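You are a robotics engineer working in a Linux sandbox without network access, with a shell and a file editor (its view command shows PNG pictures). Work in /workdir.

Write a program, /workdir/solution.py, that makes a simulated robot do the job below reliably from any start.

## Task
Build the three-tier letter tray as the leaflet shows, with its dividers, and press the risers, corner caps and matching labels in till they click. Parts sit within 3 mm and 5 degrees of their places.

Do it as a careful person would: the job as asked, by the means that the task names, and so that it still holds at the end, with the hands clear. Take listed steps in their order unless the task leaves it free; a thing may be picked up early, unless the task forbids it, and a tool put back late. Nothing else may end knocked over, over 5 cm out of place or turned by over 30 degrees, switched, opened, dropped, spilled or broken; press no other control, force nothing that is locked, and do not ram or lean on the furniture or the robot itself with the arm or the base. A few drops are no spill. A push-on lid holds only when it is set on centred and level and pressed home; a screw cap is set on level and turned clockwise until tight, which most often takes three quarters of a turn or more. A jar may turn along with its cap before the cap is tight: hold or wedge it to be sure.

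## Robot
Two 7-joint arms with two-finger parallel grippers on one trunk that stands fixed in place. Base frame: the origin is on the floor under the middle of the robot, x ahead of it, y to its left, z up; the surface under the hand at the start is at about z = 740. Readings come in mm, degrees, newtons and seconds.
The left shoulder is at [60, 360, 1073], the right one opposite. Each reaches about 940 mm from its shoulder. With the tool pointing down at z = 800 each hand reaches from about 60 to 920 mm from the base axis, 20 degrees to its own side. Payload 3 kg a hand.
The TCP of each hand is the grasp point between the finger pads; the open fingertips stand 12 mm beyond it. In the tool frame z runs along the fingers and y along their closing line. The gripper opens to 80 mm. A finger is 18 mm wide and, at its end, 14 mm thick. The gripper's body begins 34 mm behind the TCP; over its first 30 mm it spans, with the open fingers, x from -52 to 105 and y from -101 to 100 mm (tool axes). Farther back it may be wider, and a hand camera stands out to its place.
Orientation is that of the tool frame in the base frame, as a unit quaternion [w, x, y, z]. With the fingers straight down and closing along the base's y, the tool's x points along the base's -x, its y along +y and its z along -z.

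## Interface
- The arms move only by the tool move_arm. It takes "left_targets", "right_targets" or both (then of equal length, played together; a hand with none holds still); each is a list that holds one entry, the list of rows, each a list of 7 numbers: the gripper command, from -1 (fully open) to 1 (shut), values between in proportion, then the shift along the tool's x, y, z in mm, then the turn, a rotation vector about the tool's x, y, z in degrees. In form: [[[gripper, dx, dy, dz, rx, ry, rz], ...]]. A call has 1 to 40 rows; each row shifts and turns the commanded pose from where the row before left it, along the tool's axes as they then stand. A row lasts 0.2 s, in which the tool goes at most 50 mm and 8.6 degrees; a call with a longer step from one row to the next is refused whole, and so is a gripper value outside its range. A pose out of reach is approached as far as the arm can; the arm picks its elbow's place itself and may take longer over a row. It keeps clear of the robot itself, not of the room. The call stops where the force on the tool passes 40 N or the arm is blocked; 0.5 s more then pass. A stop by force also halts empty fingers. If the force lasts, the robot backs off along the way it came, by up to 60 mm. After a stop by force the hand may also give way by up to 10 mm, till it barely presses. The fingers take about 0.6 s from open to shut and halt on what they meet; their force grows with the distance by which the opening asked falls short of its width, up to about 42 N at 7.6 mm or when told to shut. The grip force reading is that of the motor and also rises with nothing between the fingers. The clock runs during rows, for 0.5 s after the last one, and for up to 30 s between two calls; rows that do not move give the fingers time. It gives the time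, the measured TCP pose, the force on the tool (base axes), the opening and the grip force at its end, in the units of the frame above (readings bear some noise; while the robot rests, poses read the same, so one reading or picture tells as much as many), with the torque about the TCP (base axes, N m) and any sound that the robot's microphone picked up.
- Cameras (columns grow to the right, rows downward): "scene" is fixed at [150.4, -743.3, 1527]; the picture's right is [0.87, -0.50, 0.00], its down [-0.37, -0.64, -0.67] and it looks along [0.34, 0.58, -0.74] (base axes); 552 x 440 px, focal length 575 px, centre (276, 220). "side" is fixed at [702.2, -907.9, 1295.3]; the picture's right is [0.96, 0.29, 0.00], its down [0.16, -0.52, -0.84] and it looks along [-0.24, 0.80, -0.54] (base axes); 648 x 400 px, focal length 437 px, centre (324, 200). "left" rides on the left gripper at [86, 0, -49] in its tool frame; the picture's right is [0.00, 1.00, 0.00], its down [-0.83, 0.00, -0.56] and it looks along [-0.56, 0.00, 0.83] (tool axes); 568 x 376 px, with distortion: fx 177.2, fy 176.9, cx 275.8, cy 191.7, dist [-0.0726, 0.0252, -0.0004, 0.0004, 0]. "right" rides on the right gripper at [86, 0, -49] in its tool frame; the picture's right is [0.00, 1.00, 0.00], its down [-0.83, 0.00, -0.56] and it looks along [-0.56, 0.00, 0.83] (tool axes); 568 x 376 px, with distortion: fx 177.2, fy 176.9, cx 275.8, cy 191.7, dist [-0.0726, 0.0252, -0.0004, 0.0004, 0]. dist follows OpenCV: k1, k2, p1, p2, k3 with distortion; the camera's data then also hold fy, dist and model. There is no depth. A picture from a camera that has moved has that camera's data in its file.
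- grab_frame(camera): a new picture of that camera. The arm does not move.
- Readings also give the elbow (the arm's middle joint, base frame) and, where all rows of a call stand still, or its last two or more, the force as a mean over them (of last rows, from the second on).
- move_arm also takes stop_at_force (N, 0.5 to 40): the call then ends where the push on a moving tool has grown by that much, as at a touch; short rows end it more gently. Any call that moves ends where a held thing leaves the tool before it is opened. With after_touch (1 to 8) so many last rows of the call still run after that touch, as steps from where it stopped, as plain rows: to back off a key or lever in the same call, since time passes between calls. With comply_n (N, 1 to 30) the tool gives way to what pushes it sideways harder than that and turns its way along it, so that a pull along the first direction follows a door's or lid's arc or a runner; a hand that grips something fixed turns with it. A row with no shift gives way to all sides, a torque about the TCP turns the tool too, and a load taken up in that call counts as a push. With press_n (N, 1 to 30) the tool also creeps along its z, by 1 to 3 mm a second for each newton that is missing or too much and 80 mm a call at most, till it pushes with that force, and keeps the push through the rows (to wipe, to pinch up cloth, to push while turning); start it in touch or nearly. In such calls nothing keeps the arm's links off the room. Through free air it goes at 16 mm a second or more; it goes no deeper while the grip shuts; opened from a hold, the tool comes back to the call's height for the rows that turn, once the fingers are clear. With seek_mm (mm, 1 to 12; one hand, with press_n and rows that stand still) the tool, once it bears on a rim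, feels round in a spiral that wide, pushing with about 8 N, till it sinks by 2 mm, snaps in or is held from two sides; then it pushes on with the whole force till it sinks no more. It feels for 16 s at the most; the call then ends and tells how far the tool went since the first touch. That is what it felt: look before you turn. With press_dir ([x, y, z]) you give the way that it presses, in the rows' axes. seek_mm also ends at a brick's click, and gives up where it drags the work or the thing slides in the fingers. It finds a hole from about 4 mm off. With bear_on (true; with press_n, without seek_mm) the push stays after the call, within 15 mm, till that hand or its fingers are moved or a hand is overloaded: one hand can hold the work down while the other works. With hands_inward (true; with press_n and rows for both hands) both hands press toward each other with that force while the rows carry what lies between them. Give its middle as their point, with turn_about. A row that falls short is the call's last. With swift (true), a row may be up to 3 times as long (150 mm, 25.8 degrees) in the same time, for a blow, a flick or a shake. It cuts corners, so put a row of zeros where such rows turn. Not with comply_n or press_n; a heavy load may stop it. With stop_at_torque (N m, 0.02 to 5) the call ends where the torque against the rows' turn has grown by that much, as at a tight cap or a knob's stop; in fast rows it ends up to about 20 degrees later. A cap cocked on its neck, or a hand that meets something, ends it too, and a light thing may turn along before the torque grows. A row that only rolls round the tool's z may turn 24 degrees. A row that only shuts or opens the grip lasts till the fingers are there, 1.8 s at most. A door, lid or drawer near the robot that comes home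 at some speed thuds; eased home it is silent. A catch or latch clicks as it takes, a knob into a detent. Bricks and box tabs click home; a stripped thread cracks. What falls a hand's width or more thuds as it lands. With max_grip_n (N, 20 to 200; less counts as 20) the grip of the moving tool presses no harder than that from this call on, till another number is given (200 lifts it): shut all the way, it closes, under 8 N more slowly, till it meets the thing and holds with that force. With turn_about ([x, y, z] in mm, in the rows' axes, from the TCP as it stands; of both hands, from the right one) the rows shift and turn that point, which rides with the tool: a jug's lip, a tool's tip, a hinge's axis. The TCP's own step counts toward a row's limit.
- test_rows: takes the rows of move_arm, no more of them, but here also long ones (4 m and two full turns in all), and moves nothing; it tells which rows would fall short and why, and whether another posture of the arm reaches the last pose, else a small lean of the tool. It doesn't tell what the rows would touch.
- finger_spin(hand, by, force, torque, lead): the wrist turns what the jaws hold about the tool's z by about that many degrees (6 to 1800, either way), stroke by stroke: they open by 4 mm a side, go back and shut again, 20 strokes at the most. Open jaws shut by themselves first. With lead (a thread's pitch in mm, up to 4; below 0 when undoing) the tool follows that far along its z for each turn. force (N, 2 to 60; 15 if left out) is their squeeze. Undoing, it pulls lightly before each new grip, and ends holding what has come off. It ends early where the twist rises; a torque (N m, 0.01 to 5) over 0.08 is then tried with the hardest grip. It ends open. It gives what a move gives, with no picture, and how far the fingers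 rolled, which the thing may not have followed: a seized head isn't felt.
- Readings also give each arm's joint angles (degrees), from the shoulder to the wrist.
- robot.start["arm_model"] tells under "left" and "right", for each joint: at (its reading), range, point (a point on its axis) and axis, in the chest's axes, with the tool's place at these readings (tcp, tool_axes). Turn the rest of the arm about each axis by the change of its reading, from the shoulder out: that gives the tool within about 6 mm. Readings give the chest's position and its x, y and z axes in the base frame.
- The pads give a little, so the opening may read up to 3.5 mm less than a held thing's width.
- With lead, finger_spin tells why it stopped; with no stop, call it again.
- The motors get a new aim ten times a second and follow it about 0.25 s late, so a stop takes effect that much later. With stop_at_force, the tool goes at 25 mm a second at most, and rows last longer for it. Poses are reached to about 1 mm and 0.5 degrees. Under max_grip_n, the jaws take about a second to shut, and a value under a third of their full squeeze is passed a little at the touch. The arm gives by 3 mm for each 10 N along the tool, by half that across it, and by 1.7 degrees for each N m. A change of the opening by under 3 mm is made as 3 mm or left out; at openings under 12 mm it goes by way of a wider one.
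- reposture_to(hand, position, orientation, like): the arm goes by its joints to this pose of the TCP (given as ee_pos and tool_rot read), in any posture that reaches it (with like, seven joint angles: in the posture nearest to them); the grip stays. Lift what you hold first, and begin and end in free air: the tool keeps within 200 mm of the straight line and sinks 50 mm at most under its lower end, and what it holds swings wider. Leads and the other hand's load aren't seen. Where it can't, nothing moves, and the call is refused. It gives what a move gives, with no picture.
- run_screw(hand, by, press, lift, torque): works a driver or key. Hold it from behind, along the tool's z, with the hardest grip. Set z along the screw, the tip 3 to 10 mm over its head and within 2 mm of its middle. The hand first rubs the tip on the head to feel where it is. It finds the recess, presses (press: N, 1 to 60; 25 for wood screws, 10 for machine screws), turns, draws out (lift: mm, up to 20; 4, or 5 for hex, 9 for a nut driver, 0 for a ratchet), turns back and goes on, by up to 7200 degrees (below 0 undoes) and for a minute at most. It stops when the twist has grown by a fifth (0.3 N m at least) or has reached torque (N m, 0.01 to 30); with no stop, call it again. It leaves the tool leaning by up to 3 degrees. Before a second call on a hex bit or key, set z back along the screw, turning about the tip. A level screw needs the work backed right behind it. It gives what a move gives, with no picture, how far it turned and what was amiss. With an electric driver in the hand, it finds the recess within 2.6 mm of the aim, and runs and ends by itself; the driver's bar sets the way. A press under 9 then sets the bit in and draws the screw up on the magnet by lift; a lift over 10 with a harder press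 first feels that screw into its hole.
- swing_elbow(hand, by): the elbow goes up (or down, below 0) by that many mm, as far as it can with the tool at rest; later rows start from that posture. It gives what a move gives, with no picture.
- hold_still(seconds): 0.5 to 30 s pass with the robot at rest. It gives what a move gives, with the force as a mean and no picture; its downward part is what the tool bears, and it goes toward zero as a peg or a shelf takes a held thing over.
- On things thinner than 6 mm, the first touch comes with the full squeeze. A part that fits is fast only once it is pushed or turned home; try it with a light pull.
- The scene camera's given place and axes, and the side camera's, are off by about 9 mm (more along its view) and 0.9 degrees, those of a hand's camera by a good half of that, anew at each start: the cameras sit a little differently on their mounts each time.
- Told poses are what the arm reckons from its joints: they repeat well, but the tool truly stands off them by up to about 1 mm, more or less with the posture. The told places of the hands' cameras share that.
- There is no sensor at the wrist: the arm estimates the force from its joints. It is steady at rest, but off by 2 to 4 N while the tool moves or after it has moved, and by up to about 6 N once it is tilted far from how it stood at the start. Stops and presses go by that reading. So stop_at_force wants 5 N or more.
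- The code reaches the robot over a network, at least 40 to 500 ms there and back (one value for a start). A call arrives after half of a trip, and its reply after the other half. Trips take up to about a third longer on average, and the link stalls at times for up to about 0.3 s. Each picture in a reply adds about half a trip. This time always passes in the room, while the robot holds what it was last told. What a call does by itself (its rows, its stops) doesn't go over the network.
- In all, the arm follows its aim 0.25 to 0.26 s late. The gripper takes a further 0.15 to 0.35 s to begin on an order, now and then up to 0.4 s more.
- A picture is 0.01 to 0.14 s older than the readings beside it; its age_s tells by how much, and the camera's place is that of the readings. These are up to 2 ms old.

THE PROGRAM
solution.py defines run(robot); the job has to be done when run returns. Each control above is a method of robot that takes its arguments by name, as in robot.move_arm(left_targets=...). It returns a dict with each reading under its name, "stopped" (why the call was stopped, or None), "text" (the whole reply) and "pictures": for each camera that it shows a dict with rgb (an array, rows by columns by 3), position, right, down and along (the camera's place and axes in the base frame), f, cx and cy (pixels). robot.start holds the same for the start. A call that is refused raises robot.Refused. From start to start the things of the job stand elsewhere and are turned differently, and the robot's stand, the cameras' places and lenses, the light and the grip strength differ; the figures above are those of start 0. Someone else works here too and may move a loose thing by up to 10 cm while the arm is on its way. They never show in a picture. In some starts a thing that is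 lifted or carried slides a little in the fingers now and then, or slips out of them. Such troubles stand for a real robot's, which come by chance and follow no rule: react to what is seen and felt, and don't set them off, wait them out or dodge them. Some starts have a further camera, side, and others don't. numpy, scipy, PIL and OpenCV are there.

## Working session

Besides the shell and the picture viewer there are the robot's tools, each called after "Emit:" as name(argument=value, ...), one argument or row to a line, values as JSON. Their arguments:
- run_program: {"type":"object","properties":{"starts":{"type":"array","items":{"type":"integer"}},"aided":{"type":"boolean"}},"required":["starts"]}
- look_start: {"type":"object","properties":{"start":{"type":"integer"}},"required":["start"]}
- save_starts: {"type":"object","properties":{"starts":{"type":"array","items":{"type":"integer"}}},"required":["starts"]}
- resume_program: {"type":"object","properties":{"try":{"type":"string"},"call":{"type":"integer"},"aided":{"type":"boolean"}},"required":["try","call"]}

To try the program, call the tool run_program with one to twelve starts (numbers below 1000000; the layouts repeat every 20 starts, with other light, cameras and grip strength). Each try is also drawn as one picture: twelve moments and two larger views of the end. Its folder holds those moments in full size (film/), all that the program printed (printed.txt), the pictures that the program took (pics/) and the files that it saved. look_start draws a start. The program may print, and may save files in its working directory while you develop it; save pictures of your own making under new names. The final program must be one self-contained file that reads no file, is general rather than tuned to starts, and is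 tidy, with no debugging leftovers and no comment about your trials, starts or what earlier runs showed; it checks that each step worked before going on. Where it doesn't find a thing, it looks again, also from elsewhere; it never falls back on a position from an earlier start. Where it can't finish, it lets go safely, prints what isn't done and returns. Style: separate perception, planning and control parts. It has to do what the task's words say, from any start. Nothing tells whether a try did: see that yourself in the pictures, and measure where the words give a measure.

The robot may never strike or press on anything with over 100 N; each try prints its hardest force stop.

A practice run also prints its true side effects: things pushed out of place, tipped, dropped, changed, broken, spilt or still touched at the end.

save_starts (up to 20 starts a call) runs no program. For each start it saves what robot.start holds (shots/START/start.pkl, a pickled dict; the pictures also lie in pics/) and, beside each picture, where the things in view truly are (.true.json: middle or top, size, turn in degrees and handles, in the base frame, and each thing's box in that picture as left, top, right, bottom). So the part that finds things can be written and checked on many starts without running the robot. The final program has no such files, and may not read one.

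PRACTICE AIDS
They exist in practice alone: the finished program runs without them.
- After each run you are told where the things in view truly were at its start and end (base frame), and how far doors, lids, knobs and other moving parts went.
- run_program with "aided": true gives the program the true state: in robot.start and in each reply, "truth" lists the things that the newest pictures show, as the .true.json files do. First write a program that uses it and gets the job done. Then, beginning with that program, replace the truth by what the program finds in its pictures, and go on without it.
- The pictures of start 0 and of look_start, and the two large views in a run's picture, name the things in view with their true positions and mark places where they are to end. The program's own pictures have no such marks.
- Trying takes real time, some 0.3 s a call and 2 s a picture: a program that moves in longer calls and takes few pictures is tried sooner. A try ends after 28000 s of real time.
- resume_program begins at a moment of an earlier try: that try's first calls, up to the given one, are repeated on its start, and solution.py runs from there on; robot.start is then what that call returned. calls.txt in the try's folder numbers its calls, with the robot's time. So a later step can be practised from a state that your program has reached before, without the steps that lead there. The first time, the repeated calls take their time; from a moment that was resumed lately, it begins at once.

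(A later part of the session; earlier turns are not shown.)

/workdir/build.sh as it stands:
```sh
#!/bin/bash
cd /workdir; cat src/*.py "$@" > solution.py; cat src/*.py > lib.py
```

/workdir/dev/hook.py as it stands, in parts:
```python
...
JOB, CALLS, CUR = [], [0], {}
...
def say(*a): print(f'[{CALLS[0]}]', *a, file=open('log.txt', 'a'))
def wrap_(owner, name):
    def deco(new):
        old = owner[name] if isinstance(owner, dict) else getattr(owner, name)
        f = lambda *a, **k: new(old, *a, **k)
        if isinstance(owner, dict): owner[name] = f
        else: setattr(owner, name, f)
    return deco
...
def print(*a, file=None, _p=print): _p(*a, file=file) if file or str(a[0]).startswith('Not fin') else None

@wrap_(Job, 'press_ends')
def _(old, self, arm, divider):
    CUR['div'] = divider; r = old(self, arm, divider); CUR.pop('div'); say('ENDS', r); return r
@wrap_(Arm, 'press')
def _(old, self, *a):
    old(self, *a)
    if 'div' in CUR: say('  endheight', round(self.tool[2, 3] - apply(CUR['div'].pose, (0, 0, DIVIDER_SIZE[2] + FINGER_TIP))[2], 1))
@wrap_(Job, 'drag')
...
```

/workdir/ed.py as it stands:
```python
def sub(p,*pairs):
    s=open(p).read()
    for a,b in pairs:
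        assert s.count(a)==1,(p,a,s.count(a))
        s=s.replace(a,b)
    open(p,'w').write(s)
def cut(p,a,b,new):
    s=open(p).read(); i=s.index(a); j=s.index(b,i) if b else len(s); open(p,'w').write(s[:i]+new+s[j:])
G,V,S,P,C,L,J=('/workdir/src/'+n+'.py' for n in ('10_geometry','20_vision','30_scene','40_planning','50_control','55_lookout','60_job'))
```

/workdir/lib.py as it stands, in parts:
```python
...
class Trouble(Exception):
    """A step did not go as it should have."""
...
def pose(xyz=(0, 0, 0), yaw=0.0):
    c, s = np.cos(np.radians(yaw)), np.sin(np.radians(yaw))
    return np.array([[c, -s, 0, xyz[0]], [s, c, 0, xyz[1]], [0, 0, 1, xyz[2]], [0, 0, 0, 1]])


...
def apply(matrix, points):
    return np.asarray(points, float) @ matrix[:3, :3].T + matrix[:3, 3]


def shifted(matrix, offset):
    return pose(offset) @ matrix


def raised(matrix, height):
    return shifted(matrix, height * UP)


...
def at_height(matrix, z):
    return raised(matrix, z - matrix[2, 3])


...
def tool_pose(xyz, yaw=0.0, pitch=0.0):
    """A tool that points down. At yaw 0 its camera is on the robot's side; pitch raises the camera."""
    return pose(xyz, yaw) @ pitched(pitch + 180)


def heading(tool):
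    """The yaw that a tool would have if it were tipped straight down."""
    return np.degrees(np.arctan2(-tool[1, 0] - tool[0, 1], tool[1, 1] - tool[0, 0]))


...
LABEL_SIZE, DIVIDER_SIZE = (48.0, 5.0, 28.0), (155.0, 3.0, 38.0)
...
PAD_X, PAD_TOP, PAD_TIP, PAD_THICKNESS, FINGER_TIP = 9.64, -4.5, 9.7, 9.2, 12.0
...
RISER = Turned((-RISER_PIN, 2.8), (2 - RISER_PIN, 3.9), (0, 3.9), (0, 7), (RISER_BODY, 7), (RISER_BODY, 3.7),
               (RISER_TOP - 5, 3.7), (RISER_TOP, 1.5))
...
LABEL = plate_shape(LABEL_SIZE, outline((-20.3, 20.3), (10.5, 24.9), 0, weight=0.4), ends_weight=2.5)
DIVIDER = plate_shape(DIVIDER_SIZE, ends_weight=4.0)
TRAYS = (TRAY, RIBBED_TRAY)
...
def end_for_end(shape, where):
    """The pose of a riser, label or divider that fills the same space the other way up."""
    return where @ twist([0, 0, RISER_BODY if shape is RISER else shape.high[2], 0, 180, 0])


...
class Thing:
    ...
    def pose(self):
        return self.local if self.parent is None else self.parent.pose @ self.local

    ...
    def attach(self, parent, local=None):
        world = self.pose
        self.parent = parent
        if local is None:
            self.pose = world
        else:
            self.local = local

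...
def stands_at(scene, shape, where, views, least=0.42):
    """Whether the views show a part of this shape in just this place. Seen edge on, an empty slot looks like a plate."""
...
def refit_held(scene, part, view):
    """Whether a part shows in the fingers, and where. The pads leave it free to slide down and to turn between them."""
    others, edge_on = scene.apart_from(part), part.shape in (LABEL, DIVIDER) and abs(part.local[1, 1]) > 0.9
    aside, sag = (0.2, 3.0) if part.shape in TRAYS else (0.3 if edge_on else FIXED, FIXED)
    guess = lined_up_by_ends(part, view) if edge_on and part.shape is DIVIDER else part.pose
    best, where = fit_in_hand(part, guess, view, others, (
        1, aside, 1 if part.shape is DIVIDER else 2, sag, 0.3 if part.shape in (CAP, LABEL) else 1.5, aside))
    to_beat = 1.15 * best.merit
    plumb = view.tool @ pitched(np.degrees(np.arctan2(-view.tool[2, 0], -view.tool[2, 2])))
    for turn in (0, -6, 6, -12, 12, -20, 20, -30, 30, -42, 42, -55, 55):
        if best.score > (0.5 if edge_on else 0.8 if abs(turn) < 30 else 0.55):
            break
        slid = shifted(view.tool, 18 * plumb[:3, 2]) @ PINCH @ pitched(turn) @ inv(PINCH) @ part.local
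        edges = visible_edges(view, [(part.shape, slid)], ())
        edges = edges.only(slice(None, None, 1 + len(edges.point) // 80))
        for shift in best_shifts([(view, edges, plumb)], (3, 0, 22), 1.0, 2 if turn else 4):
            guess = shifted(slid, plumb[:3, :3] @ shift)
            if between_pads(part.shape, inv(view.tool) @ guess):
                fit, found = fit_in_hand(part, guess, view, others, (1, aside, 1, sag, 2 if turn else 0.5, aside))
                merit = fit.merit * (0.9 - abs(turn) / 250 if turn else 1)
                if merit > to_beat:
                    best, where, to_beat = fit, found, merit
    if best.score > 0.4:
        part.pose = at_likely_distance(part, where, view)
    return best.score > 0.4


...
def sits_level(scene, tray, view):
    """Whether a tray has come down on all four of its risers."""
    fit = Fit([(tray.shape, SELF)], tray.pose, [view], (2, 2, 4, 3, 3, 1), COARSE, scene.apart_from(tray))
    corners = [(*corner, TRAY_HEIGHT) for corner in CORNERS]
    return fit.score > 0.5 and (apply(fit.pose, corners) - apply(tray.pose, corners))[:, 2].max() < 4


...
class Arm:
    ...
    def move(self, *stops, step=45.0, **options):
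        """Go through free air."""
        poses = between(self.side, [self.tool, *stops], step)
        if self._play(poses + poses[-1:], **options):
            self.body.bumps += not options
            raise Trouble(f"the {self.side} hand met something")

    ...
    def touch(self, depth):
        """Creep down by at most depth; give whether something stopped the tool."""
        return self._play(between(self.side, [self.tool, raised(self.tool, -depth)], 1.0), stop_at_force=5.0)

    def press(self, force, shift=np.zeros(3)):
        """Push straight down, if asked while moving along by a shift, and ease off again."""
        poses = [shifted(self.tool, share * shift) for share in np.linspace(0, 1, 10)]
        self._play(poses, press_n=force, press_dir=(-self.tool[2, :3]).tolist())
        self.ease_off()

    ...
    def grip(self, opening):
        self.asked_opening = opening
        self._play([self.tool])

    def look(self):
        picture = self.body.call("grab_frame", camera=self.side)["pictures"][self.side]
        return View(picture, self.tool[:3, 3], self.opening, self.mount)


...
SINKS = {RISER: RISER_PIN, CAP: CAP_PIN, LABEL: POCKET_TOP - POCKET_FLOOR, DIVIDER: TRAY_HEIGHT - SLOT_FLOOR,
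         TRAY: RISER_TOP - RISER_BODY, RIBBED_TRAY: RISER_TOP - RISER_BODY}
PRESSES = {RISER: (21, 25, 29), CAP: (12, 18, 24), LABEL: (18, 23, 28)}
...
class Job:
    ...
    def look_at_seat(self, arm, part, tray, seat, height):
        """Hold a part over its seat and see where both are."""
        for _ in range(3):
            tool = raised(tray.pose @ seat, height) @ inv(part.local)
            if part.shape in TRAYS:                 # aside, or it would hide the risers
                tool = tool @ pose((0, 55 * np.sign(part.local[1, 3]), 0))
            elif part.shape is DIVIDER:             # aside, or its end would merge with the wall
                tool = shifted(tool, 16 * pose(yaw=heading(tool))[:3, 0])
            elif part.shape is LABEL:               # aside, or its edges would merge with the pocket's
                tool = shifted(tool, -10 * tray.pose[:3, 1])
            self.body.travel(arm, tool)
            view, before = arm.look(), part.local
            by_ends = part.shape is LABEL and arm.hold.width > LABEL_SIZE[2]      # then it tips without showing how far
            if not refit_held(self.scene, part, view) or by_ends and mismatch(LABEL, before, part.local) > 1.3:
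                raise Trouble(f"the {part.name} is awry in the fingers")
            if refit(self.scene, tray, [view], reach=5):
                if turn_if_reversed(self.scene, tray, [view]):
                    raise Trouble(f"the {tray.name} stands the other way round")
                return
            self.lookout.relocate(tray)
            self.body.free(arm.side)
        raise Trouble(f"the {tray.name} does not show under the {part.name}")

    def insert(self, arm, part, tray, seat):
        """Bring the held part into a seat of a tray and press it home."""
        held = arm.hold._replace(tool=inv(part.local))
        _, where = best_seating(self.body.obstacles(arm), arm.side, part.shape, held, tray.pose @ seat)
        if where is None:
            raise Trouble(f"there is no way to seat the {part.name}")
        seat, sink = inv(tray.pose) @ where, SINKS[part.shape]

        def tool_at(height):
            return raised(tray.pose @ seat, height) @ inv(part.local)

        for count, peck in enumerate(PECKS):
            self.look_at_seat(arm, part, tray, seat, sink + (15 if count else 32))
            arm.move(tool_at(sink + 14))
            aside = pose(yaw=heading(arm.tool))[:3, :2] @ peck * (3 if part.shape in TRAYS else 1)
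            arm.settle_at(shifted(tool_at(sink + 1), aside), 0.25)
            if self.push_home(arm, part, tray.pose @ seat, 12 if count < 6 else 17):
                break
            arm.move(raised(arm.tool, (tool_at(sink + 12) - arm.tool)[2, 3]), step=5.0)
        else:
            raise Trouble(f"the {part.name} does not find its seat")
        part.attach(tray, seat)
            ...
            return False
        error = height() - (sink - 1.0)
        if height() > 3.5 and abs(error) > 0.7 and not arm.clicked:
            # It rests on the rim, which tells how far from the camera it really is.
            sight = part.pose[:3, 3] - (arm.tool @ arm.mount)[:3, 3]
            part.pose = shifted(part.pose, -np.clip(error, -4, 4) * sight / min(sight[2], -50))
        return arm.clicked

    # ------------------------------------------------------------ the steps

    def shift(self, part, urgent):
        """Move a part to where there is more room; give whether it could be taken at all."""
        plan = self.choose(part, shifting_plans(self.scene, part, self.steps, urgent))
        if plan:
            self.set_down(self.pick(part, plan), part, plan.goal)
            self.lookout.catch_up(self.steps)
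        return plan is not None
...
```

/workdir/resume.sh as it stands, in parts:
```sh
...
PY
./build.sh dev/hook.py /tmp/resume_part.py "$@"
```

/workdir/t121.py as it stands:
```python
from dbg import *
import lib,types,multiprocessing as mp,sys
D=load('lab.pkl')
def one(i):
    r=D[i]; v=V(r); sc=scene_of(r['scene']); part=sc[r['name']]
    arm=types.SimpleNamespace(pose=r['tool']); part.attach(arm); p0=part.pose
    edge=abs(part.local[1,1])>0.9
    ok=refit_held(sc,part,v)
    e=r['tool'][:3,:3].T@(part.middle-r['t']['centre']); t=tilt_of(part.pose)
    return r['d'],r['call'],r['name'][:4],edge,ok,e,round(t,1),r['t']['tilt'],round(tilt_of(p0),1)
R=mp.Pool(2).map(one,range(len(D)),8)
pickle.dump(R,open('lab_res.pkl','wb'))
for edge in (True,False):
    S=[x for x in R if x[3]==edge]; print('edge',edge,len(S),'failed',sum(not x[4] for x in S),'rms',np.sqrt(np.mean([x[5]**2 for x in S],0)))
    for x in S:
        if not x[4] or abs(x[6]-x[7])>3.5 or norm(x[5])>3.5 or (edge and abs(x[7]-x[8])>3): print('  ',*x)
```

```bash
cd /workdir && cp -r src src_v10 && python3 - <<'E'
from ed import *
sub(S,("if best.score > (0.5 if edge_on else 0.8 if abs(turn) < 30 else 0.55):",
       "if best.score > (0.5 if edge_on and (turn or part.shape is DIVIDER) else 0.8 if abs(turn) < 30 else 0.55):"))
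cut(J,"        if part.shape in TRAYS:\n            part.fitted = sits_level","    # ------------------------------------------------------------ the steps",'''        if part.shape in TRAYS:
            part.fitted = sits_level(self.scene, part, view)
        elif part.shape is DIVIDER:
            part.fitted = (stands_at(self.scene, DIVIDER, part.pose, [view], 0.33)
                           and self.press_top(arm, part, (-55, 55), 10))
        elif not arm.clicked:
            part.fitted = self.press_top(arm, part, (0,), 24) and arm.clicked
        if not part.fitted:
            part.attach(None)
            part.sure = False
            raise Trouble(f"the {part.name} does not sit in its place")

    def press_top(self, arm, part, spots, force):
        """Press a seated part down with the fingertips at spots along it; give whether all are then at their height."""
        arm.grip(0)
        errors = []
        for along in spots:
            on_top = tool_pose(apply(part.pose, (along, 0, part.shape.high[2] + FINGER_TIP)), heading(arm.tool))
            arm.move(at_height(arm.tool, on_top[2, 3] + 24), raised(on_top, 24), step=20.0)
            if arm.touch(30):
                arm.press(force)
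            errors.append((arm.tool - on_top)[2, 3])
        arm.move(raised(arm.tool, 30))
        return max(np.abs(errors)) < 3.5

    def push_home(self, arm, part, seat, force):
        """Lower a part that is just over its seat; give whether it went in. Only a part that has sunk is pressed hard."""
        def height():
            return (part.pose - seat)[2, 3]

        arm.clicked, sink = False, SINKS[part.shape]
        if not arm.touch(sink + 7):
            raise Trouble(f"the {part.name} met nothing where its seat should be")
        if part.shape is DIVIDER and height() > 12:       # one end is caught, and a push would only tip it
            return False
        if part.shape not in PRESSES:
            for _ in range(4):
                before = height()
                arm.press(8)
                if height() < 3 or height() > before - 1.5:
                    break
            return height() < 6
        if height() > 3 and not arm.clicked:
            arm.press(force)
        for force in PRESSES[part.shape]:
            if -2.5 < height() < 4.5 and not arm.clicked:
                arm.press(force)
        if arm.clicked:
            return True
        if height() < 2:
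            if not refit_held(self.scene, part, arm.look()) or height() > 2:       # it has only slid in the fingers
                return False
            if part.shape is LABEL and height() > -2.5:                             # the fingers hold it askew
                return True
            if part.shape is RISER:                                                 # only its long pin goes in so easily
                part.pose = end_for_end(RISER, part.pose)
            raise Trouble(f"the {part.name} goes down without a click")
        error, sight = height() - (sink - 0.5), part.pose[:3, 3] - (arm.tool @ arm.mount)[:3, 3]
        if height() > 4.5 and abs(error) > 0.8 and sight[2] < -40:
            # It rests on the rim, which tells how far from the camera it really is.
            part.pose = shifted(part.pose, -np.clip(error, -4, 4) * sight / sight[2])
        return False

''')
sub('dev/hook.py',("""@wrap_(Job, 'press_ends')
def _(old, self, arm, divider):
    CUR['div'] = divider; r = old(self, arm, divider); CUR.pop('div'); say('ENDS', r); return r""",
"""@wrap_(Job, 'press_top')
def _(old, self, arm, divider, *a):
    CUR['div'] = divider; r = old(self, arm, divider, *a); CUR.pop('div'); say('ENDS' if divider.shape is DIVIDER else 'TROUBLE TOPPED', r, arm.clicked); return r"""),
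("(0, 0, DIVIDER_SIZE[2] + FINGER_TIP)","(0, 0, CUR['div'].shape.high[2] + FINGER_TIP)"))
E
./build.sh dev/hook.py; python3 -c "
from lib import *
print(LABEL.high,LABEL_SIZE,DIVIDER.high,DIVIDER_SIZE)"; OMP_NUM_THREADS=1 python3 t121.py | cut -c1-150 | head -50; grep -n "ends_weight" src/*.py
```

```text
[24.   2.5 28. ] (48.0, 5.0, 28.0) [77.5  1.5 38. ] (155.0, 3.0, 38.0)
edge True 252 failed 0 rms [1.24 0.45 0.8 ]
   031_start322 181 teal True True [3.82 0.46 0.21] 0.2 3 0.3
   031_start322 192 teal True True [ 5.22 -0.04  0.14] 0.7 6 0.2
   034_start461 421 oran True True [-4.86  0.09  2.98] 0.3 0 0.3
   034_start461 434 oran True True [-6.17  0.07  4.06] 0.3 0 0.2
   034_start461 450 oran True True [-6.   -0.27  3.94] 0.3 0 0.2
   037_start494 165 teal True True [ 4.89  1.52 -4.85] 0.3 0 0.1
   037_start497 312 oran True True [ 4.07  0.27 -1.56] 0.3 0 0.1
   040_start512 308 oran True True [-0.81 -1.    3.46] 0.2 10 0.1
   040_start512 325 oran True True [-1.03 -0.34  3.44] 0.0 10 0.2
   040_start512 342 oran True True [-1.48 -0.94  3.81] 0.3 10 0.1
edge False 3 failed 0 rms [0.66 0.43 0.75]
src/10_geometry.py:298:def plate_shape(size, panel=(), ends_weight=1.0):
src/10_geometry.py:304:        edges += [Edges.line((s * x, 0.5 - y, z), (s * x, y - 0.5, z), 0.5, weight=ends_weight) for s in (-1, 1)]
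src/10_geometry.py:362:LABEL = plate_shape(LABEL_SIZE, outline((-20.3, 20.3), (10.5, 24.9), 0, weight=0.4), ends_weight=2.5)
src/10_geometry.py:363:DIVIDER = plate_shape(DIVIDER_SIZE, ends_weight=4.0)
```

```bash
cd /workdir && cat > dev/softlabel.py <<'E'

@wrap_(Job, 'push_home')
def _(old, self, arm, part, seat, force):
    keep = PRESSES[LABEL]
    if part.name == 'orange label': PRESSES[LABEL] = (6,)
    try: return old(self, arm, part, seat, 9 if part.name == 'orange label' else force)
    finally: PRESSES[LABEL] = keep
E
./build.sh dev/hook.py dev/softlabel.py
```

```text
(no output)
```

Emit:
run_program(
  starts=[517,518,519,520,521,522,523,524,525,526,527,528],
  aided=true,
)

```text
start 517: the program ran to its end; ended at 1195 s after 664 calls; force stops 0; side effects: none; picture: runs/041_start517/film.png
truly, at the start (base frame, mm): teal letter tray middle [480.0, 22.0, 756.0], turned 101.0 degrees; orange letter tray middle [458.0, 447.0, 755.0], turned 152.0 degrees; cream letter tray middle [478.0, -451.0, 755.0], turned 97.0 degrees; tray divider middle [528.0, 227.0, 765.0], turned 0.0 degrees; tray divider middle [528.0, -187.0, 765.0], turned 0.0 degrees; aluminium riser middle [325.0, 173.0, 777.0], turned -90.0 degrees; aluminium riser middle [325.0, -133.0, 777.0], turned -90.0 degrees; aluminium riser middle [375.0, 173.0, 777.0], turned -90.0 degrees; aluminium riser middle [375.0, -133.0, 777.0], turned -90.0 degrees; teal label tab middle [322.0, 227.0, 760.0], turned 0.0 degrees; aluminium riser middle [425.0, 173.0, 777.0], turned -90.0 degrees; aluminium riser middle [425.0, -133.0, 777.0], turned -90.0 degrees; aluminium riser middle [475.0, 173.0, 777.0], turned -90.0 degrees; aluminium riser middle [475.0,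 -133.0, 777.0], turned -90.0 degrees; orange label tab middle [322.0, -187.0, 760.0], turned 0.0 degrees; corner cap middle [525.0, 173.0, 756.0], turned -90.0 degrees
truly, at the end (base frame, mm): teal letter tray middle [481.0, 22.0, 756.0], turned 100.0 degrees; orange letter tray middle [481.0, 23.0, 829.0], turned 100.0 degrees; cream letter tray middle [481.0, 23.0, 901.0], turned 100.0 degrees; tray divider middle [506.0, 28.0, 909.0], turned -80.0 degrees; tray divider middle [437.0, 16.0, 909.0], turned 100.0 degrees; aluminium riser middle [394.0, -82.0, 795.0], turned -110.0 degrees; aluminium riser middle [395.0, -82.0, 867.0], turned 10.0 degrees; aluminium riser middle [588.0, -48.0, 867.0], turned -80.0 degrees; aluminium riser middle [364.0, 91.0, 795.0], turned 69.0 degrees; teal label tab middle [589.0, 41.0, 762.0], turned -80.0 degrees; aluminium riser middle [557.0, 125.0, 867.0], turned 175.0 degrees; aluminium riser middle [587.0, -48.0, 795.0], turned 129.0 degrees; aluminium riser middle [557.0, 125.0, 795.0], turned 131.0 degrees; aluminium riser middle [364.0, 92.0, 867.0], turned -5.0 degrees; orange label tab middle [590.0, 42.0, 834.0], turned 100.0 degrees; corner cap middle [588.0, -47.0, 918.0], turned -20.0 degrees

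start 518: the program ran to its end; ended at 1169 s after 626 calls; force stops 0; side effects: none; picture: runs/041_start518/film.png
truly, at the start (base frame, mm): teal letter tray middle [473.0, 16.0, 756.0], turned -94.0 degrees; orange letter tray middle [399.0, 400.0, 755.0], turned -175.0 degrees; cream letter tray middle [427.0, -412.0, 755.0], turned -19.0 degrees; tray divider middle [528.0, 227.0, 765.0], turned 0.0 degrees; tray divider middle [528.0, -187.0, 765.0], turned 0.0 degrees; aluminium riser middle [325.0, 173.0, 777.0], turned -90.0 degrees; aluminium riser middle [325.0, -133.0, 777.0], turned -90.0 degrees; aluminium riser middle [375.0, 173.0, 777.0], turned -90.0 degrees; aluminium riser middle [375.0, -133.0, 777.0], turned -90.0 degrees; teal label tab middle [322.0, 227.0, 760.0], turned 0.0 degrees; aluminium riser middle [425.0, 173.0, 777.0], turned -90.0 degrees; aluminium riser middle [425.0, -133.0, 777.0], turned -90.0 degrees; aluminium riser middle [475.0, 173.0, 777.0], turned -90.0 degrees; aluminium riser middle [475.0, -133.0, 777.0], turned -90.0 degrees; orange label tab middle [322.0, -187.0, 760.0], turned 0.0 degrees; corner cap middle [525.0, 173.0, 756.0], turned -90.0 degrees
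truly, at the end (base frame, mm): teal letter tray middle [473.0, 18.0, 756.0], turned -96.0 degrees; orange letter tray middle [474.0, 19.0, 829.0], turned -96.0 degrees; cream letter tray middle [474.0, 18.0, 901.0], turned -96.0 degrees; tray divider middle [450.0, 20.0, 909.0], turned -96.0 degrees; tray divider middle [519.0, 15.0, 909.0], turned 85.0 degrees; aluminium riser middle [585.0, 96.0, 795.0], turned -110.0 degrees; aluminium riser middle [373.0, -60.0, 795.0], turned -140.0 degrees; aluminium riser middle [568.0, -79.0, 795.0], turned 23.0 degrees; aluminium riser middle [568.0, -79.0, 867.0], turned -111.0 degrees; teal label tab middle [364.0, 29.0, 762.0], turned -96.0 degrees; aluminium riser middle [390.0, 115.0, 795.0], turned -111.0 degrees; aluminium riser middle [390.0, 115.0, 867.0], turned -95.0 degrees; aluminium riser middle [585.0, 96.0, 867.0], turned -171.0 degrees; aluminium riser middle [373.0, -60.0, 867.0], turned -111.0 degrees; orange label tab middle [364.0, 29.0, 834.0], turned 84.0 degrees; corner cap middle [373.0, -60.0, 918.0], turned -171.0 degrees

start 519: the program ran to its end; ended at 1227 s after 659 calls; force stops 0; side effects: none; picture: runs/041_start519/film.png
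truly, at the start (base frame, mm): teal letter tray middle [525.0, 53.0, 756.0], turned 87.0 degrees; orange letter tray middle [524.0, 485.0, 755.0], turned 38.0 degrees; cream letter tray middle [462.0, -315.0, 755.0], turned 106.0 degrees; tray divider middle [528.0, 277.0, 765.0], turned 0.0 degrees; tray divider middle [528.0, -137.0, 765.0], turned 0.0 degrees; aluminium riser middle [325.0, 223.0, 777.0], turned -90.0 degrees; aluminium riser middle [325.0, -83.0, 777.0], turned -90.0 degrees; aluminium riser middle [375.0, 223.0, 777.0], turned -90.0 degrees; aluminium riser middle [375.0, -83.0, 777.0], turned -90.0 degrees; teal label tab middle [322.0, 277.0, 760.0], turned 0.0 degrees; aluminium riser middle [425.0, 223.0, 777.0], turned -90.0 degrees; aluminium riser middle [425.0, -83.0, 777.0], turned -90.0 degrees; aluminium riser middle [475.0, 223.0, 777.0], turned -90.0 degrees; aluminium riser middle [475.0, -83.0, 777.0], turned -90.0 degrees; orange label tab middle [322.0, -137.0, 760.0], turned 0.0 degrees; corner cap middle [493.0, 192.0, 749.0], turned -86.0 degrees
truly, at the end (base frame, mm): teal letter tray middle [526.0, 54.0, 756.0], turned 86.0 degrees; orange letter tray middle [527.0, 54.0, 829.0], turned 86.0 degrees; cream letter tray middle [527.0, 54.0, 901.0], turned 86.0 degrees; tray divider middle [551.0, 52.0, 909.0], turned -94.0 degrees; tray divider middle [481.0, 57.0, 909.0], turned 86.0 degrees; aluminium riser middle [417.0, -27.0, 795.0], turned -109.0 degrees; aluminium riser middle [418.0, -27.0, 867.0], turned 117.0 degrees; aluminium riser middle [429.0, 148.0, 867.0], turned 131.0 degrees; aluminium riser middle [614.0, -40.0, 867.0], turned -79.0 degrees; teal label tab middle [636.0, 47.0, 762.0], turned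 86.0 degrees; aluminium riser middle [625.0, 136.0, 867.0], turned -64.0 degrees; aluminium riser middle [429.0, 148.0, 795.0], turned 146.0 degrees; aluminium riser middle [624.0, 136.0, 795.0], turned 42.0 degrees; aluminium riser middle [613.0, -40.0, 795.0], turned 176.0 degrees; orange label tab middle [637.0, 47.0, 834.0], turned 86.0 degrees; corner cap middle [418.0, -27.0, 918.0], turned -124.0 degrees

start 520: the program ran to its end; ended at 1190 s after 634 calls; force stops 0; side effects: none; picture: runs/041_start520/film.png
truly, at the start (base frame, mm): teal letter tray middle [540.0, -30.0, 756.0], turned -90.0 degrees; orange letter tray middle [617.0, 400.0, 755.0], turned 33.0 degrees; cream letter tray middle [451.0, -414.0, 755.0], turned -173.0 degrees; tray divider middle [578.0, 177.0, 765.0], turned 0.0 degrees; tray divider middle [578.0, -237.0, 765.0], turned 0.0 degrees; aluminium riser middle [375.0, 123.0, 777.0], turned -90.0 degrees; aluminium riser middle [375.0, -183.0, 777.0], turned -90.0 degrees; aluminium riser middle [425.0, 123.0, 777.0], turned -90.0 degrees; aluminium riser middle [425.0, -183.0, 777.0], turned -90.0 degrees; teal label tab middle [372.0, 177.0, 760.0], turned 0.0 degrees; aluminium riser middle [475.0, 123.0, 777.0], turned -90.0 degrees; aluminium riser middle [475.0, -183.0, 777.0], turned -90.0 degrees; aluminium riser middle [525.0, 123.0, 777.0], turned -90.0 degrees; aluminium riser middle [525.0, -183.0, 777.0], turned -90.0 degrees; orange label tab middle [372.0, -237.0, 760.0], turned 0.0 degrees; corner cap middle [575.0, 123.0, 756.0], turned -90.0 degrees
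truly, at the end (base frame, mm): teal letter tray middle [539.0, -27.0, 756.0], turned -91.0 degrees; orange letter tray middle [539.0, -27.0, 829.0], turned -91.0 degrees; cream letter tray middle [540.0, -27.0, 901.0], turned -91.0 degrees; tray divider middle [515.0, -26.0, 909.0], turned -91.0 degrees; tray divider middle [585.0, -27.0, 909.0], turned 89.0 degrees; aluminium riser middle [644.0, 59.0, 795.0], turned 29.0 degrees; aluminium riser middle [644.0, 59.0, 867.0], turned 59.0 degrees; aluminium riser middle [448.0, 62.0, 795.0], turned -16.0 degrees; aluminium riser middle [641.0, -117.0, 867.0], turned 44.0 degrees; teal label tab middle [429.0, -25.0, 762.0], turned -91.0 degrees; aluminium riser middle [448.0, 62.0, 867.0], turned -166.0 degrees; aluminium riser middle [445.0, -114.0, 795.0], turned -91.0 degrees; aluminium riser middle [445.0, -114.0, 867.0], turned -61.0 degrees; aluminium riser middle [641.0, -117.0, 795.0], turned 43.0 degrees; orange label tab middle [429.0, -26.0, 834.0], turned 89.0 degrees; corner cap middle [449.0, 63.0, 918.0], turned -91.0 degrees

start 521: the program ran to its end; ended at 1226 s after 669 calls; force stops 0; side effects: none; picture: runs/041_start521/film.png
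truly, at the start (base frame, mm): teal letter tray middle [490.0, 20.0, 756.0], turned -90.0 degrees; orange letter tray middle [466.0, 447.0, 755.0], turned -110.0 degrees; cream letter tray middle [506.0, -344.0, 755.0], turned -84.0 degrees; tray divider middle [528.0, 227.0, 765.0], turned 0.0 degrees; tray divider middle [528.0, -187.0, 765.0], turned 0.0 degrees; aluminium riser middle [325.0, 173.0, 777.0], turned -90.0 degrees; aluminium riser middle [325.0, -133.0, 777.0], turned -90.0 degrees; aluminium riser middle [375.0, 173.0, 777.0], turned -90.0 degrees; aluminium riser middle [375.0, -133.0, 777.0], turned -90.0 degrees; teal label tab middle [322.0, 227.0, 760.0], turned 0.0 degrees; aluminium riser middle [425.0, 173.0, 777.0], turned -90.0 degrees; aluminium riser middle [425.0, -133.0, 777.0], turned -90.0 degrees; aluminium riser middle [475.0, 173.0, 777.0], turned -90.0 degrees; aluminium riser middle [475.0, -133.0, 777.0], turned -90.0 degrees; orange label tab middle [322.0, -187.0, 760.0], turned 0.0 degrees; corner cap middle [445.0, 278.0, 749.0], turned 25.0 degrees
truly, at the end (base frame, mm): teal letter tray middle [489.0, 24.0, 756.0], turned -92.0 degrees; orange letter tray middle [490.0, 24.0, 829.0], turned -92.0 degrees; cream letter tray middle [490.0, 24.0, 901.0], turned -92.0 degrees; tray divider middle [465.0, 25.0, 909.0], turned -92.0 degrees; tray divider middle [535.0, 23.0, 909.0], turned 88.0 degrees; aluminium riser middle [595.0, 108.0, 795.0], turned -107.0 degrees; aluminium riser middle [393.0, -61.0, 795.0], turned -76.0 degrees; aluminium riser middle [589.0, -68.0, 795.0], turned 26.0 degrees; aluminium riser middle [590.0, -68.0, 867.0], turned -92.0 degrees; teal label tab middle [379.0, 28.0, 762.0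], turned -92.0 degrees; aluminium riser middle [399.0, 115.0, 795.0], turned 59.0 degrees; aluminium riser middle [400.0, 115.0, 867.0], turned -91.0 degrees; aluminium riser middle [596.0, 108.0, 867.0], turned -32.0 degrees; aluminium riser middle [394.0, -61.0, 867.0], turned 178.0 degrees; orange label tab middle [379.0, 28.0, 834.0], turned 88.0 degrees; corner cap middle [590.0, -68.0, 918.0], turned -67.0 degrees

start 522: the program ran to its end; ended at 1368 s after 657 calls; force stops 0; side effects: none; picture: runs/041_start522/film.png
truly, at the start (base frame, mm): teal letter tray middle [490.0, 70.0, 756.0], turned -90.0 degrees; orange letter tray middle [507.0, 461.0, 755.0], turned -162.0 degrees; cream letter tray middle [503.0, -370.0, 755.0], turned 7.0 degrees; tray divider middle [534.0, 269.0, 765.0], turned -4.0 degrees; tray divider middle [528.0, -137.0, 765.0], turned 0.0 degrees; aluminium riser middle [327.0, 229.0, 777.0], turned -94.0 degrees; aluminium riser middle [325.0, -83.0, 777.0], turned -90.0 degrees; aluminium riser middle [377.0, 225.0, 777.0], turned -94.0 degrees; aluminium riser middle [375.0, -83.0, 777.0], turned -90.0 degrees; teal label tab middle [328.0, 283.0, 760.0], turned -4.0 degrees; aluminium riser middle [427.0, 222.0, 777.0], turned -94.0 degrees; aluminium riser middle [425.0, -83.0, 777.0], turned -90.0 degrees; aluminium riser middle [477.0, 218.0, 777.0], turned -94.0 degrees; aluminium riser middle [475.0, -83.0, 777.0], turned -90.0 degrees; orange label tab middle [322.0, -137.0, 760.0], turned 0.0 degrees; corner cap middle [527.0, 215.0, 756.0], turned -94.0 degrees
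truly, at the end (base frame, mm): teal letter tray middle [490.0, 70.0, 756.0], turned -90.0 degrees; orange letter tray middle [490.0, 70.0, 829.0], turned -90.0 degrees; cream letter tray middle [491.0, 70.0, 901.0], turned -90.0 degrees; tray divider middle [466.0, 71.0, 909.0], turned -90.0 degrees; tray divider middle [536.0, 70.0, 909.0], turned 90.0 degrees; aluminium riser middle [594.0, 158.0, 795.0], turned 44.0 degrees; aluminium riser middle [593.0, 159.0, 867.0], turned 76.0 degrees; aluminium riser middle [397.0, 158.0, 867.0], turned -74.0 degrees; aluminium riser middle [594.0, -17.0, 867.0], turned 44.0 degrees; teal label tab middle [380.0, 71.0, 762.0], turned -90.0 degrees; aluminium riser middle [398.0, -18.0, 867.0], turned -30.0 degrees; aluminium riser middle [397.0, -17.0, 795.0], turned -121.0 degrees; aluminium riser middle [398.0, 159.0, 795.0], turned -165.0 degrees; aluminium riser middle [593.0, -18.0, 795.0], turned 43.0 degrees; orange label tab middle [380.0, 70.0, 834.0], turned 90.0 degrees; corner cap middle [398.0, 158.0, 918.0], turned -15.0 degrees

start 523: the program ran to its end; ended at 1795 s after 1012 calls; force stops 0; side effects: none; picture: runs/041_start523/film.png
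truly, at the start (base frame, mm): teal letter tray middle [527.0, -24.0, 756.0], turned -93.0 degrees; orange letter tray middle [647.0, 389.0, 755.0], turned -72.0 degrees; cream letter tray middle [476.0, -473.0, 755.0], turned 113.0 degrees; tray divider middle [589.0, 171.0, 765.0], turned 0.0 degrees; tray divider middle [582.0, -226.0, 765.0], turned 0.0 degrees; aluminium riser middle [386.0, 119.0, 777.0], turned -90.0 degrees; aluminium riser middle [380.0, -172.0, 777.0], turned -90.0 degrees; aluminium riser middle [436.0, 118.0, 777.0], turned -90.0 degrees; aluminium riser middle [430.0, -172.0, 777.0], turned -90.0 degrees; teal label tab middle [383.0, 173.0, 760.0], turned 0.0 degrees; aluminium riser middle [486.0, 118.0, 777.0], turned -90.0 degrees; aluminium riser middle [480.0, -172.0, 777.0], turned -90.0 degrees; aluminium riser middle [536.0, 117.0, 777.0], turned -90.0 degrees; aluminium riser middle [530.0, -172.0, 777.0], turned -90.0 degrees; orange label tab middle [376.0, -226.0, 760.0], turned 0.0 degrees; corner cap middle [552.0, 211.0, 749.0], turned 59.0 degrees
truly, at the end (base frame, mm): teal letter tray middle [526.0, -11.0, 756.0], turned -91.0 degrees; orange letter tray middle [527.0, -11.0, 829.0], turned -91.0 degrees; cream letter tray middle [527.0, -11.0, 901.0], turned -91.0 degrees; tray divider middle [503.0, -11.0, 909.0], turned -91.0 degrees; tray divider middle [573.0, -12.0, 909.0], turned 89.0 degrees; aluminium riser middle [631.0, 75.0, 795.0], turned 28.0 degrees; aluminium riser middle [631.0, 76.0, 867.0], turned 58.0 degrees; aluminium riser middle [628.0, -101.0, 795.0], turned -11.0 degrees; aluminium riser middle [629.0, -100.0, 867.0], turned -106.0 degrees; teal label tab middle [416.0, -9.0, 762.0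], turned -91.0 degrees; aluminium riser middle [435.0, 78.0, 795.0], turned -106.0 degrees; aluminium riser middle [435.0, 78.0, 867.0], turned -105.0 degrees; aluminium riser middle [432.0, -98.0, 795.0], turned 30.0 degrees; aluminium riser middle [433.0, -98.0, 867.0], turned 40.0 degrees; orange label tab middle [417.0, -9.0, 834.0], turned 89.0 degrees; corner cap middle [433.0, -98.0, 918.0], turned 103.0 degrees

start 524: the program ran to its end; ended at 1171 s after 647 calls; force stops 0; side effects: none; picture: runs/041_start524/film.png
truly, at the start (base frame, mm): teal letter tray middle [490.0, 70.0, 756.0], turned -90.0 degrees; orange letter tray middle [493.0, 456.0, 755.0], turned -92.0 degrees; cream letter tray middle [458.0, -336.0, 755.0], turned -7.0 degrees; tray divider middle [534.0, 260.0, 765.0], turned 1.0 degrees; tray divider middle [528.0, -137.0, 765.0], turned 0.0 degrees; aluminium riser middle [332.0, 202.0, 777.0], turned -89.0 degrees; aluminium riser middle [325.0, -83.0, 777.0], turned -90.0 degrees; aluminium riser middle [382.0, 203.0, 777.0], turned -89.0 degrees; aluminium riser middle [375.0, -83.0, 777.0], turned -90.0 degrees; teal label tab middle [328.0, 256.0, 760.0], turned 1.0 degrees; aluminium riser middle [432.0, 204.0, 777.0], turned -89.0 degrees; aluminium riser middle [425.0, -83.0, 777.0], turned -90.0 degrees; aluminium riser middle [482.0, 205.0, 777.0], turned -89.0 degrees; aluminium riser middle [475.0, -83.0, 777.0], turned -90.0 degrees; orange label tab middle [322.0, -137.0, 760.0], turned 0.0 degrees; corner cap middle [524.0, 325.0, 749.0], turned -96.0 degrees
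truly, at the end (base frame, mm): teal letter tray middle [488.0, 69.0, 756.0], turned -90.0 degrees; orange letter tray middle [488.0, 70.0, 829.0], turned -90.0 degrees; cream letter tray middle [488.0, 70.0, 901.0], turned -90.0 degrees; tray divider middle [533.0, 69.0, 909.0], turned -90.0 degrees; tray divider middle [463.0, 70.0, 909.0], turned 90.0 degrees; aluminium riser middle [591.0, 157.0, 795.0], turned 43.0 degrees; aluminium riser middle [591.0, 157.0, 867.0], turned 105.0 degrees; aluminium riser middle [591.0, -19.0, 795.0], turned -89.0 degrees; aluminium riser middle [591.0, -19.0, 867.0], turned 44.0 degrees; teal label tab middle [377.0, 69.0, 762.0], turned -90.0 degrees; aluminium riser middle [395.0, 157.0, 795.0], turned -31.0 degrees; aluminium riser middle [395.0, 158.0, 867.0], turned -89.0 degrees; aluminium riser middle [395.0, -19.0, 795.0], turned -154.0 degrees; aluminium riser middle [395.0, -18.0, 867.0], turned 179.0 degrees; orange label tab middle [378.0, 70.0, 834.0], turned 90.0 degrees; corner cap middle [592.0, 157.0, 918.0], turned -172.0 degrees

start 525: the program ran to its end; ended at 1144 s after 629 calls; force stops 0; side effects: none; picture: runs/041_start525/film.png
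truly, at the start (base frame, mm): teal letter tray middle [490.0, 20.0, 756.0], turned -90.0 degrees; orange letter tray middle [478.0, 436.0, 755.0], turned 33.0 degrees; cream letter tray middle [410.0, -366.0, 755.0], turned -74.0 degrees; tray divider middle [534.0, 208.0, 765.0], turned -2.0 degrees; tray divider middle [528.0, -187.0, 765.0], turned 0.0 degrees; aluminium riser middle [330.0, 161.0, 777.0], turned -92.0 degrees; aluminium riser middle [325.0, -133.0, 777.0], turned -90.0 degrees; aluminium riser middle [380.0, 159.0, 777.0], turned -92.0 degrees; aluminium riser middle [375.0, -133.0, 777.0], turned -90.0 degrees; teal label tab middle [328.0, 215.0, 760.0], turned -2.0 degrees; aluminium riser middle [429.0, 158.0, 777.0], turned -92.0 degrees; aluminium riser middle [425.0, -133.0, 777.0], turned -90.0 degrees; aluminium riser middle [479.0, 156.0, 777.0], turned -92.0 degrees; aluminium riser middle [475.0, -133.0, 777.0], turned -90.0 degrees; orange label tab middle [322.0, -187.0, 760.0], turned 0.0 degrees; corner cap middle [440.0, 257.0, 749.0], turned -40.0 degrees
truly, at the end (base frame, mm): teal letter tray middle [489.0, 24.0, 756.0], turned -92.0 degrees; orange letter tray middle [490.0, 24.0, 829.0], turned -92.0 degrees; cream letter tray middle [490.0, 24.0, 901.0], turned -92.0 degrees; tray divider middle [535.0, 23.0, 909.0], turned -92.0 degrees; tray divider middle [465.0, 25.0, 909.0], turned 88.0 degrees; aluminium riser middle [595.0, 108.0, 795.0], turned 28.0 degrees; aluminium riser middle [596.0, 109.0, 867.0], turned 57.0 degrees; aluminium riser middle [590.0, -68.0, 795.0], turned -122.0 degrees; aluminium riser middle [590.0, -67.0, 867.0], turned 42.0 degrees; teal label tab middle [379.0, 27.0, 762.0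], turned -92.0 degrees; aluminium riser middle [399.0, 115.0, 795.0], turned -92.0 degrees; aluminium riser middle [400.0, 115.0, 867.0], turned -91.0 degrees; aluminium riser middle [394.0, -61.0, 795.0], turned -138.0 degrees; aluminium riser middle [394.0, -61.0, 867.0], turned -167.0 degrees; orange label tab middle [379.0, 28.0, 834.0], turned 88.0 degrees; corner cap middle [590.0, -67.0, 918.0], turned 18.0 degrees

start 526: the program ran to its end; ended at 1303 s after 795 calls; force stops 0; side effects: none; picture: runs/041_start526/film.png
truly, at the start (base frame, mm): teal letter tray middle [490.0, 20.0, 756.0], turned -87.0 degrees; orange letter tray middle [504.0, 479.0, 755.0], turned 130.0 degrees; cream letter tray middle [439.0, -376.0, 755.0], turned 74.0 degrees; tray divider middle [527.0, 230.0, 765.0], turned 1.0 degrees; tray divider middle [528.0, -187.0, 765.0], turned 0.0 degrees; aluminium riser middle [325.0, 174.0, 777.0], turned -89.0 degrees; aluminium riser middle [325.0, -133.0, 777.0], turned -90.0 degrees; aluminium riser middle [375.0, 174.0, 777.0], turned -89.0 degrees; aluminium riser middle [375.0, -133.0, 777.0], turned -90.0 degrees; teal label tab middle [321.0, 228.0, 760.0], turned 1.0 degrees; aluminium riser middle [425.0, 175.0, 777.0], turned -89.0 degrees; aluminium riser middle [425.0, -133.0, 777.0], turned -90.0 degrees; aluminium riser middle [475.0, 175.0, 777.0], turned -89.0 degrees; aluminium riser middle [475.0, -133.0, 777.0], turned -90.0 degrees; orange label tab middle [322.0, -187.0, 760.0], turned 0.0 degrees; corner cap middle [454.0, 285.0, 749.0], turned 38.0 degrees
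truly, at the end (base frame, mm): teal letter tray middle [489.0, 23.0, 756.0], turned -88.0 degrees; orange letter tray middle [490.0, 23.0, 829.0], turned -88.0 degrees; cream letter tray middle [490.0, 23.0, 901.0], turned -88.0 degrees; tray divider middle [465.0, 23.0, 909.0], turned -88.0 degrees; tray divider middle [535.0, 24.0, 909.0], turned 92.0 degrees; aluminium riser middle [589.0, 115.0, 795.0], turned 33.0 degrees; aluminium riser middle [590.0, 114.0, 867.0], turned -73.0 degrees; aluminium riser middle [393.0, 108.0, 795.0], turned -59.0 degrees; aluminium riser middle [596.0, -62.0, 867.0], turned -89.0 degrees; teal label tab middle [379.0, 20.0, 762.0], turned -88.0 degrees; aluminium riser middle [394.0, 108.0, 867.0], turned -134.0 degrees; aluminium riser middle [399.0, -68.0, 795.0], turned -28.0 degrees; aluminium riser middle [400.0, -68.0, 867.0], turned 167.0 degrees; aluminium riser middle [595.0, -61.0, 795.0], turned -89.0 degrees; orange label tab middle [379.0, 19.0, 834.0], turned 92.0 degrees; corner cap middle [400.0, -68.0, 918.0], turned 42.0 degrees

start 527: the program ran to its end; ended at 1055 s after 614 calls; force stops 0; side effects: none; picture: runs/041_start527/film.png
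truly, at the start (base frame, mm): teal letter tray middle [485.0, -39.0, 756.0], turned -91.0 degrees; orange letter tray middle [587.0, 362.0, 755.0], turned 69.0 degrees; cream letter tray middle [487.0, -444.0, 755.0], turned 92.0 degrees; tray divider middle [528.0, 177.0, 765.0], turned 0.0 degrees; tray divider middle [528.0, -237.0, 765.0], turned 0.0 degrees; aluminium riser middle [325.0, 123.0, 777.0], turned -90.0 degrees; aluminium riser middle [325.0, -183.0, 777.0], turned -90.0 degrees; aluminium riser middle [375.0, 123.0, 777.0], turned -90.0 degrees; aluminium riser middle [375.0, -183.0, 777.0], turned -90.0 degrees; teal label tab middle [322.0, 177.0, 760.0], turned 0.0 degrees; aluminium riser middle [425.0, 123.0, 777.0], turned -90.0 degrees; aluminium riser middle [425.0, -183.0, 777.0], turned -90.0 degrees; aluminium riser middle [475.0, 123.0, 777.0], turned -90.0 degrees; aluminium riser middle [475.0, -183.0, 777.0], turned -90.0 degrees; orange label tab middle [322.0, -237.0, 760.0], turned 0.0 degrees; corner cap middle [525.0, 123.0, 756.0], turned -90.0 degrees
truly, at the end (base frame, mm): teal letter tray middle [484.0, -37.0, 756.0], turned -92.0 degrees; orange letter tray middle [484.0, -37.0, 829.0], turned -92.0 degrees; cream letter tray middle [485.0, -38.0, 901.0], turned -92.0 degrees; tray divider middle [460.0, -37.0, 909.0], turned -92.0 degrees; tray divider middle [530.0, -40.0, 909.0], turned 88.0 degrees; aluminium riser middle [590.0, 47.0, 795.0], turned -63.0 degrees; aluminium riser middle [591.0, 47.0, 867.0], turned -47.0 degrees; aluminium riser middle [394.0, 55.0, 795.0], turned -93.0 degrees; aluminium riser middle [388.0, -121.0, 795.0], turned -77.0 degrees; teal label tab middle [374.0, -33.0, 762.0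], turned -92.0 degrees; aluminium riser middle [388.0, -122.0, 867.0], turned -91.0 degrees; aluminium riser middle [584.0, -129.0, 867.0], turned -153.0 degrees; aluminium riser middle [395.0, 54.0, 867.0], turned -152.0 degrees; aluminium riser middle [584.0, -129.0, 795.0], turned -93.0 degrees; orange label tab middle [374.0, -33.0, 834.0], turned 87.0 degrees; corner cap middle [395.0, 54.0, 918.0], turned 178.0 degrees

start 528: the program ran to its end; ended at 1316 s after 712 calls; force stops 0; side effects: none; picture: runs/041_start528/film.png
truly, at the start (base frame, mm): teal letter tray middle [490.0, 70.0, 756.0], turned -90.0 degrees; orange letter tray middle [511.0, 505.0, 755.0], turned 71.0 degrees; cream letter tray middle [427.0, -389.0, 755.0], turned 122.0 degrees; tray divider middle [528.0, 277.0, 765.0], turned 0.0 degrees; tray divider middle [528.0, -137.0, 765.0], turned 0.0 degrees; aluminium riser middle [325.0, 223.0, 777.0], turned -90.0 degrees; aluminium riser middle [325.0, -83.0, 777.0], turned -90.0 degrees; aluminium riser middle [375.0, 223.0, 777.0], turned -90.0 degrees; aluminium riser middle [375.0, -83.0, 777.0], turned -90.0 degrees; teal label tab middle [322.0, 277.0, 760.0], turned 0.0 degrees; aluminium riser middle [425.0, 223.0, 777.0], turned -90.0 degrees; aluminium riser middle [425.0, -83.0, 777.0], turned -90.0 degrees; aluminium riser middle [475.0, 223.0, 777.0], turned -90.0 degrees; aluminium riser middle [475.0, -83.0, 777.0], turned -90.0 degrees; orange label tab middle [322.0, -137.0, 760.0], turned 0.0 degrees; corner cap middle [508.0, 322.0, 749.0], turned -95.0 degrees
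truly, at the end (base frame, mm): teal letter tray middle [488.0, 72.0, 756.0], turned -91.0 degrees; orange letter tray middle [489.0, 72.0, 829.0], turned -91.0 degrees; cream letter tray middle [489.0, 73.0, 901.0], turned -91.0 degrees; tray divider middle [464.0, 73.0, 909.0], turned -91.0 degrees; tray divider middle [534.0, 72.0, 909.0], turned 89.0 degrees; aluminium riser middle [593.0, 159.0, 795.0], turned 44.0 degrees; aluminium riser middle [593.0, 159.0, 867.0], turned 59.0 degrees; aluminium riser middle [397.0, 162.0, 795.0], turned 27.0 degrees; aluminium riser middle [590.0, -17.0, 867.0], turned 44.0 degrees; teal label tab middle [378.0, 74.0, 762.0], turned -91.0 degrees; aluminium riser middle [397.0, 162.0, 867.0], turned 179.0 degrees; aluminium riser middle [394.0, -14.0, 795.0], turned 58.0 degrees; aluminium riser middle [394.0, -14.0, 867.0], turned -60.0 degrees; aluminium riser middle [590.0, -17.0, 795.0], turned -91.0 degrees; orange label tab middle [378.0, 74.0, 834.0], turned 89.0 degrees; corner cap middle [397.0, 162.0, 918.0], turned -142.0 degrees
```

```bash
cd /workdir; python3 lg.py -q runs/041_* | cut -c1-300; cat runs/041_*/printed.txt | head
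```

```text
== runs/041_start517
[300] orange label r l0 w4  t8.4 p:7.4 t8.2 p:1.2 p:1.2 t0.0 p*0.0 !![351]TOPPED_True_True OK
[603] divider r l0 w2  t7.4 p:6.4 t7.8 p:6.7 t6.2 p:5.4 t0.0 p:0.0 t0.0 p:0.0 OK
== runs/041_start518
[289] orange label r l0 w4  t7.1 p:1.4 p:1.4 t0.0 p*0.0 !![323]TOPPED_True_True OK
== runs/041_start519
[59] cap l l24 w17  SETDOWN t765.3
[317] orange label r l0 w4  t7.2 p:1.3 p:1.3 t0.0 p*0.0 !![352]TOPPED_True_True OK
== runs/041_start520
[294] orange label r l0 w4  t7.3 p:1.6 p:1.7 t0.0 p*0.0 !![328]TOPPED_True_True OK
== runs/041_start521
[67] cap r l0 w6  SETDOWN t763.9
[316] orange label r l0 w4  t1.4 p:1.2 t0.0 p*0.0 !![346]TOPPED_True_True OK
[521] cap r l0 w6 HAND t1.7 p*-0.4 OK
== runs/041_start522
[55] cap r l24 w17  SETDOWN t766.0
[306] orange label r l0 w4  t1.3 p:1.2 t0.0 p*0.0 !![342]TOPPED_True_True OK
[401] cream tray r l0 w3  !![403]the_cream_tray_is_not_where_it_was
== runs/041_start523
[94] riser r l0 w13  !![105]the_part_slipped_out_of_the_fingers F0.48@595,-130,755
[127] riser r l12 w28  !![135]the_fingers_missed_the_riser F0.76@596,-129,747
[157] divider l l0 w2  SETDOWN t776.6 F0.73@420,310,759
[181] cap l l0 w17  SETDOWN t761.6
[210] riser l l0 w13  SETDOWN t753.9 F0.85@398,391,747
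[235] riser l l0 w13 HAND t1.3 p*0.1 OK
[453] orange label r l0 w4  t1.2 p:1.1 t0.0 p*0.0 !![487]TOPPED_True_True OK
[490] riser r l12 w13  t7.7 p:7.7 t8.1 p:7.8 t8.1 p:8.1 t6.8 p:0.9 p*-0.2 OK
[564] riser r l0 w13  t9.2 p:9.0 t7.9 p:7.7 t7.4 p:7.2 t-0.8 p:-1.5 p:-2.2 p:-4.4 !![634]goes_down_without_a_click SETDOWN t796.8 F0.63@418,-324,771
[650] riser r l0 w13  t8.3 p:8.2 t8.3 p:8.2 t8.2 p:8.2 t1.5 p*0.2 OK
[837] cap r l0 w17  !![855]the_left_arm_fell_short SETDOWN t762.7
== runs/041_start524
[111] teal label l l0 w4  t8.9 p:8.7 t7.0 p:0.9 p*-0.5 OK
[285] orange label r l0 w4  t1.5 p:1.6 t0.0 p*0.0 !![322]TOPPED_True_True OK
[380] cream tray r l0 w3  !![382]the_cream_tray_is_not_where_it_was
== runs/041_start525
[288] orange label r l0 w4  t7.0 p:0.9 p:1.0 t0.0 p*0.0 !![320]TOPPED_True_True OK
== runs/041_start526
[77] cap l l14 w17  SETDOWN t757.9
[160] teal label l l0 w4  t7.6 p:7.3 t1.7 p*0.2 OK
[348] orange label r l0 w4  t1.6 p:1.6 t0.0 p*0.0 !![384]TOPPED_True_True OK
[387] riser l l12 w13  t7.5 p:7.4 t7.8 p:7.7 t7.4 p:7.4 t7.6 p:7.6 t7.5 p:7.5 t7.6 p:7.6 t7.5 p:7.4 t6.2 p*0.2 OK
== runs/041_start527
[264] orange label r l0 w4  t7.0 p:1.1 p:1.1 t0.0 p*0.0 !![300]TOPPED_True_True OK
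== runs/041_start528
[75] cap r l36 w17  SETDOWN t765.0
[100] cap r l12 w17  SETDOWN t756.7
[361] orange label r l0 w4  t1.4 p:1.3 t0.0 p*0.0 !![394]TOPPED_True_True OK
[591] cap r l0 w6 HAND t0.9 p*-0.3 OK
```

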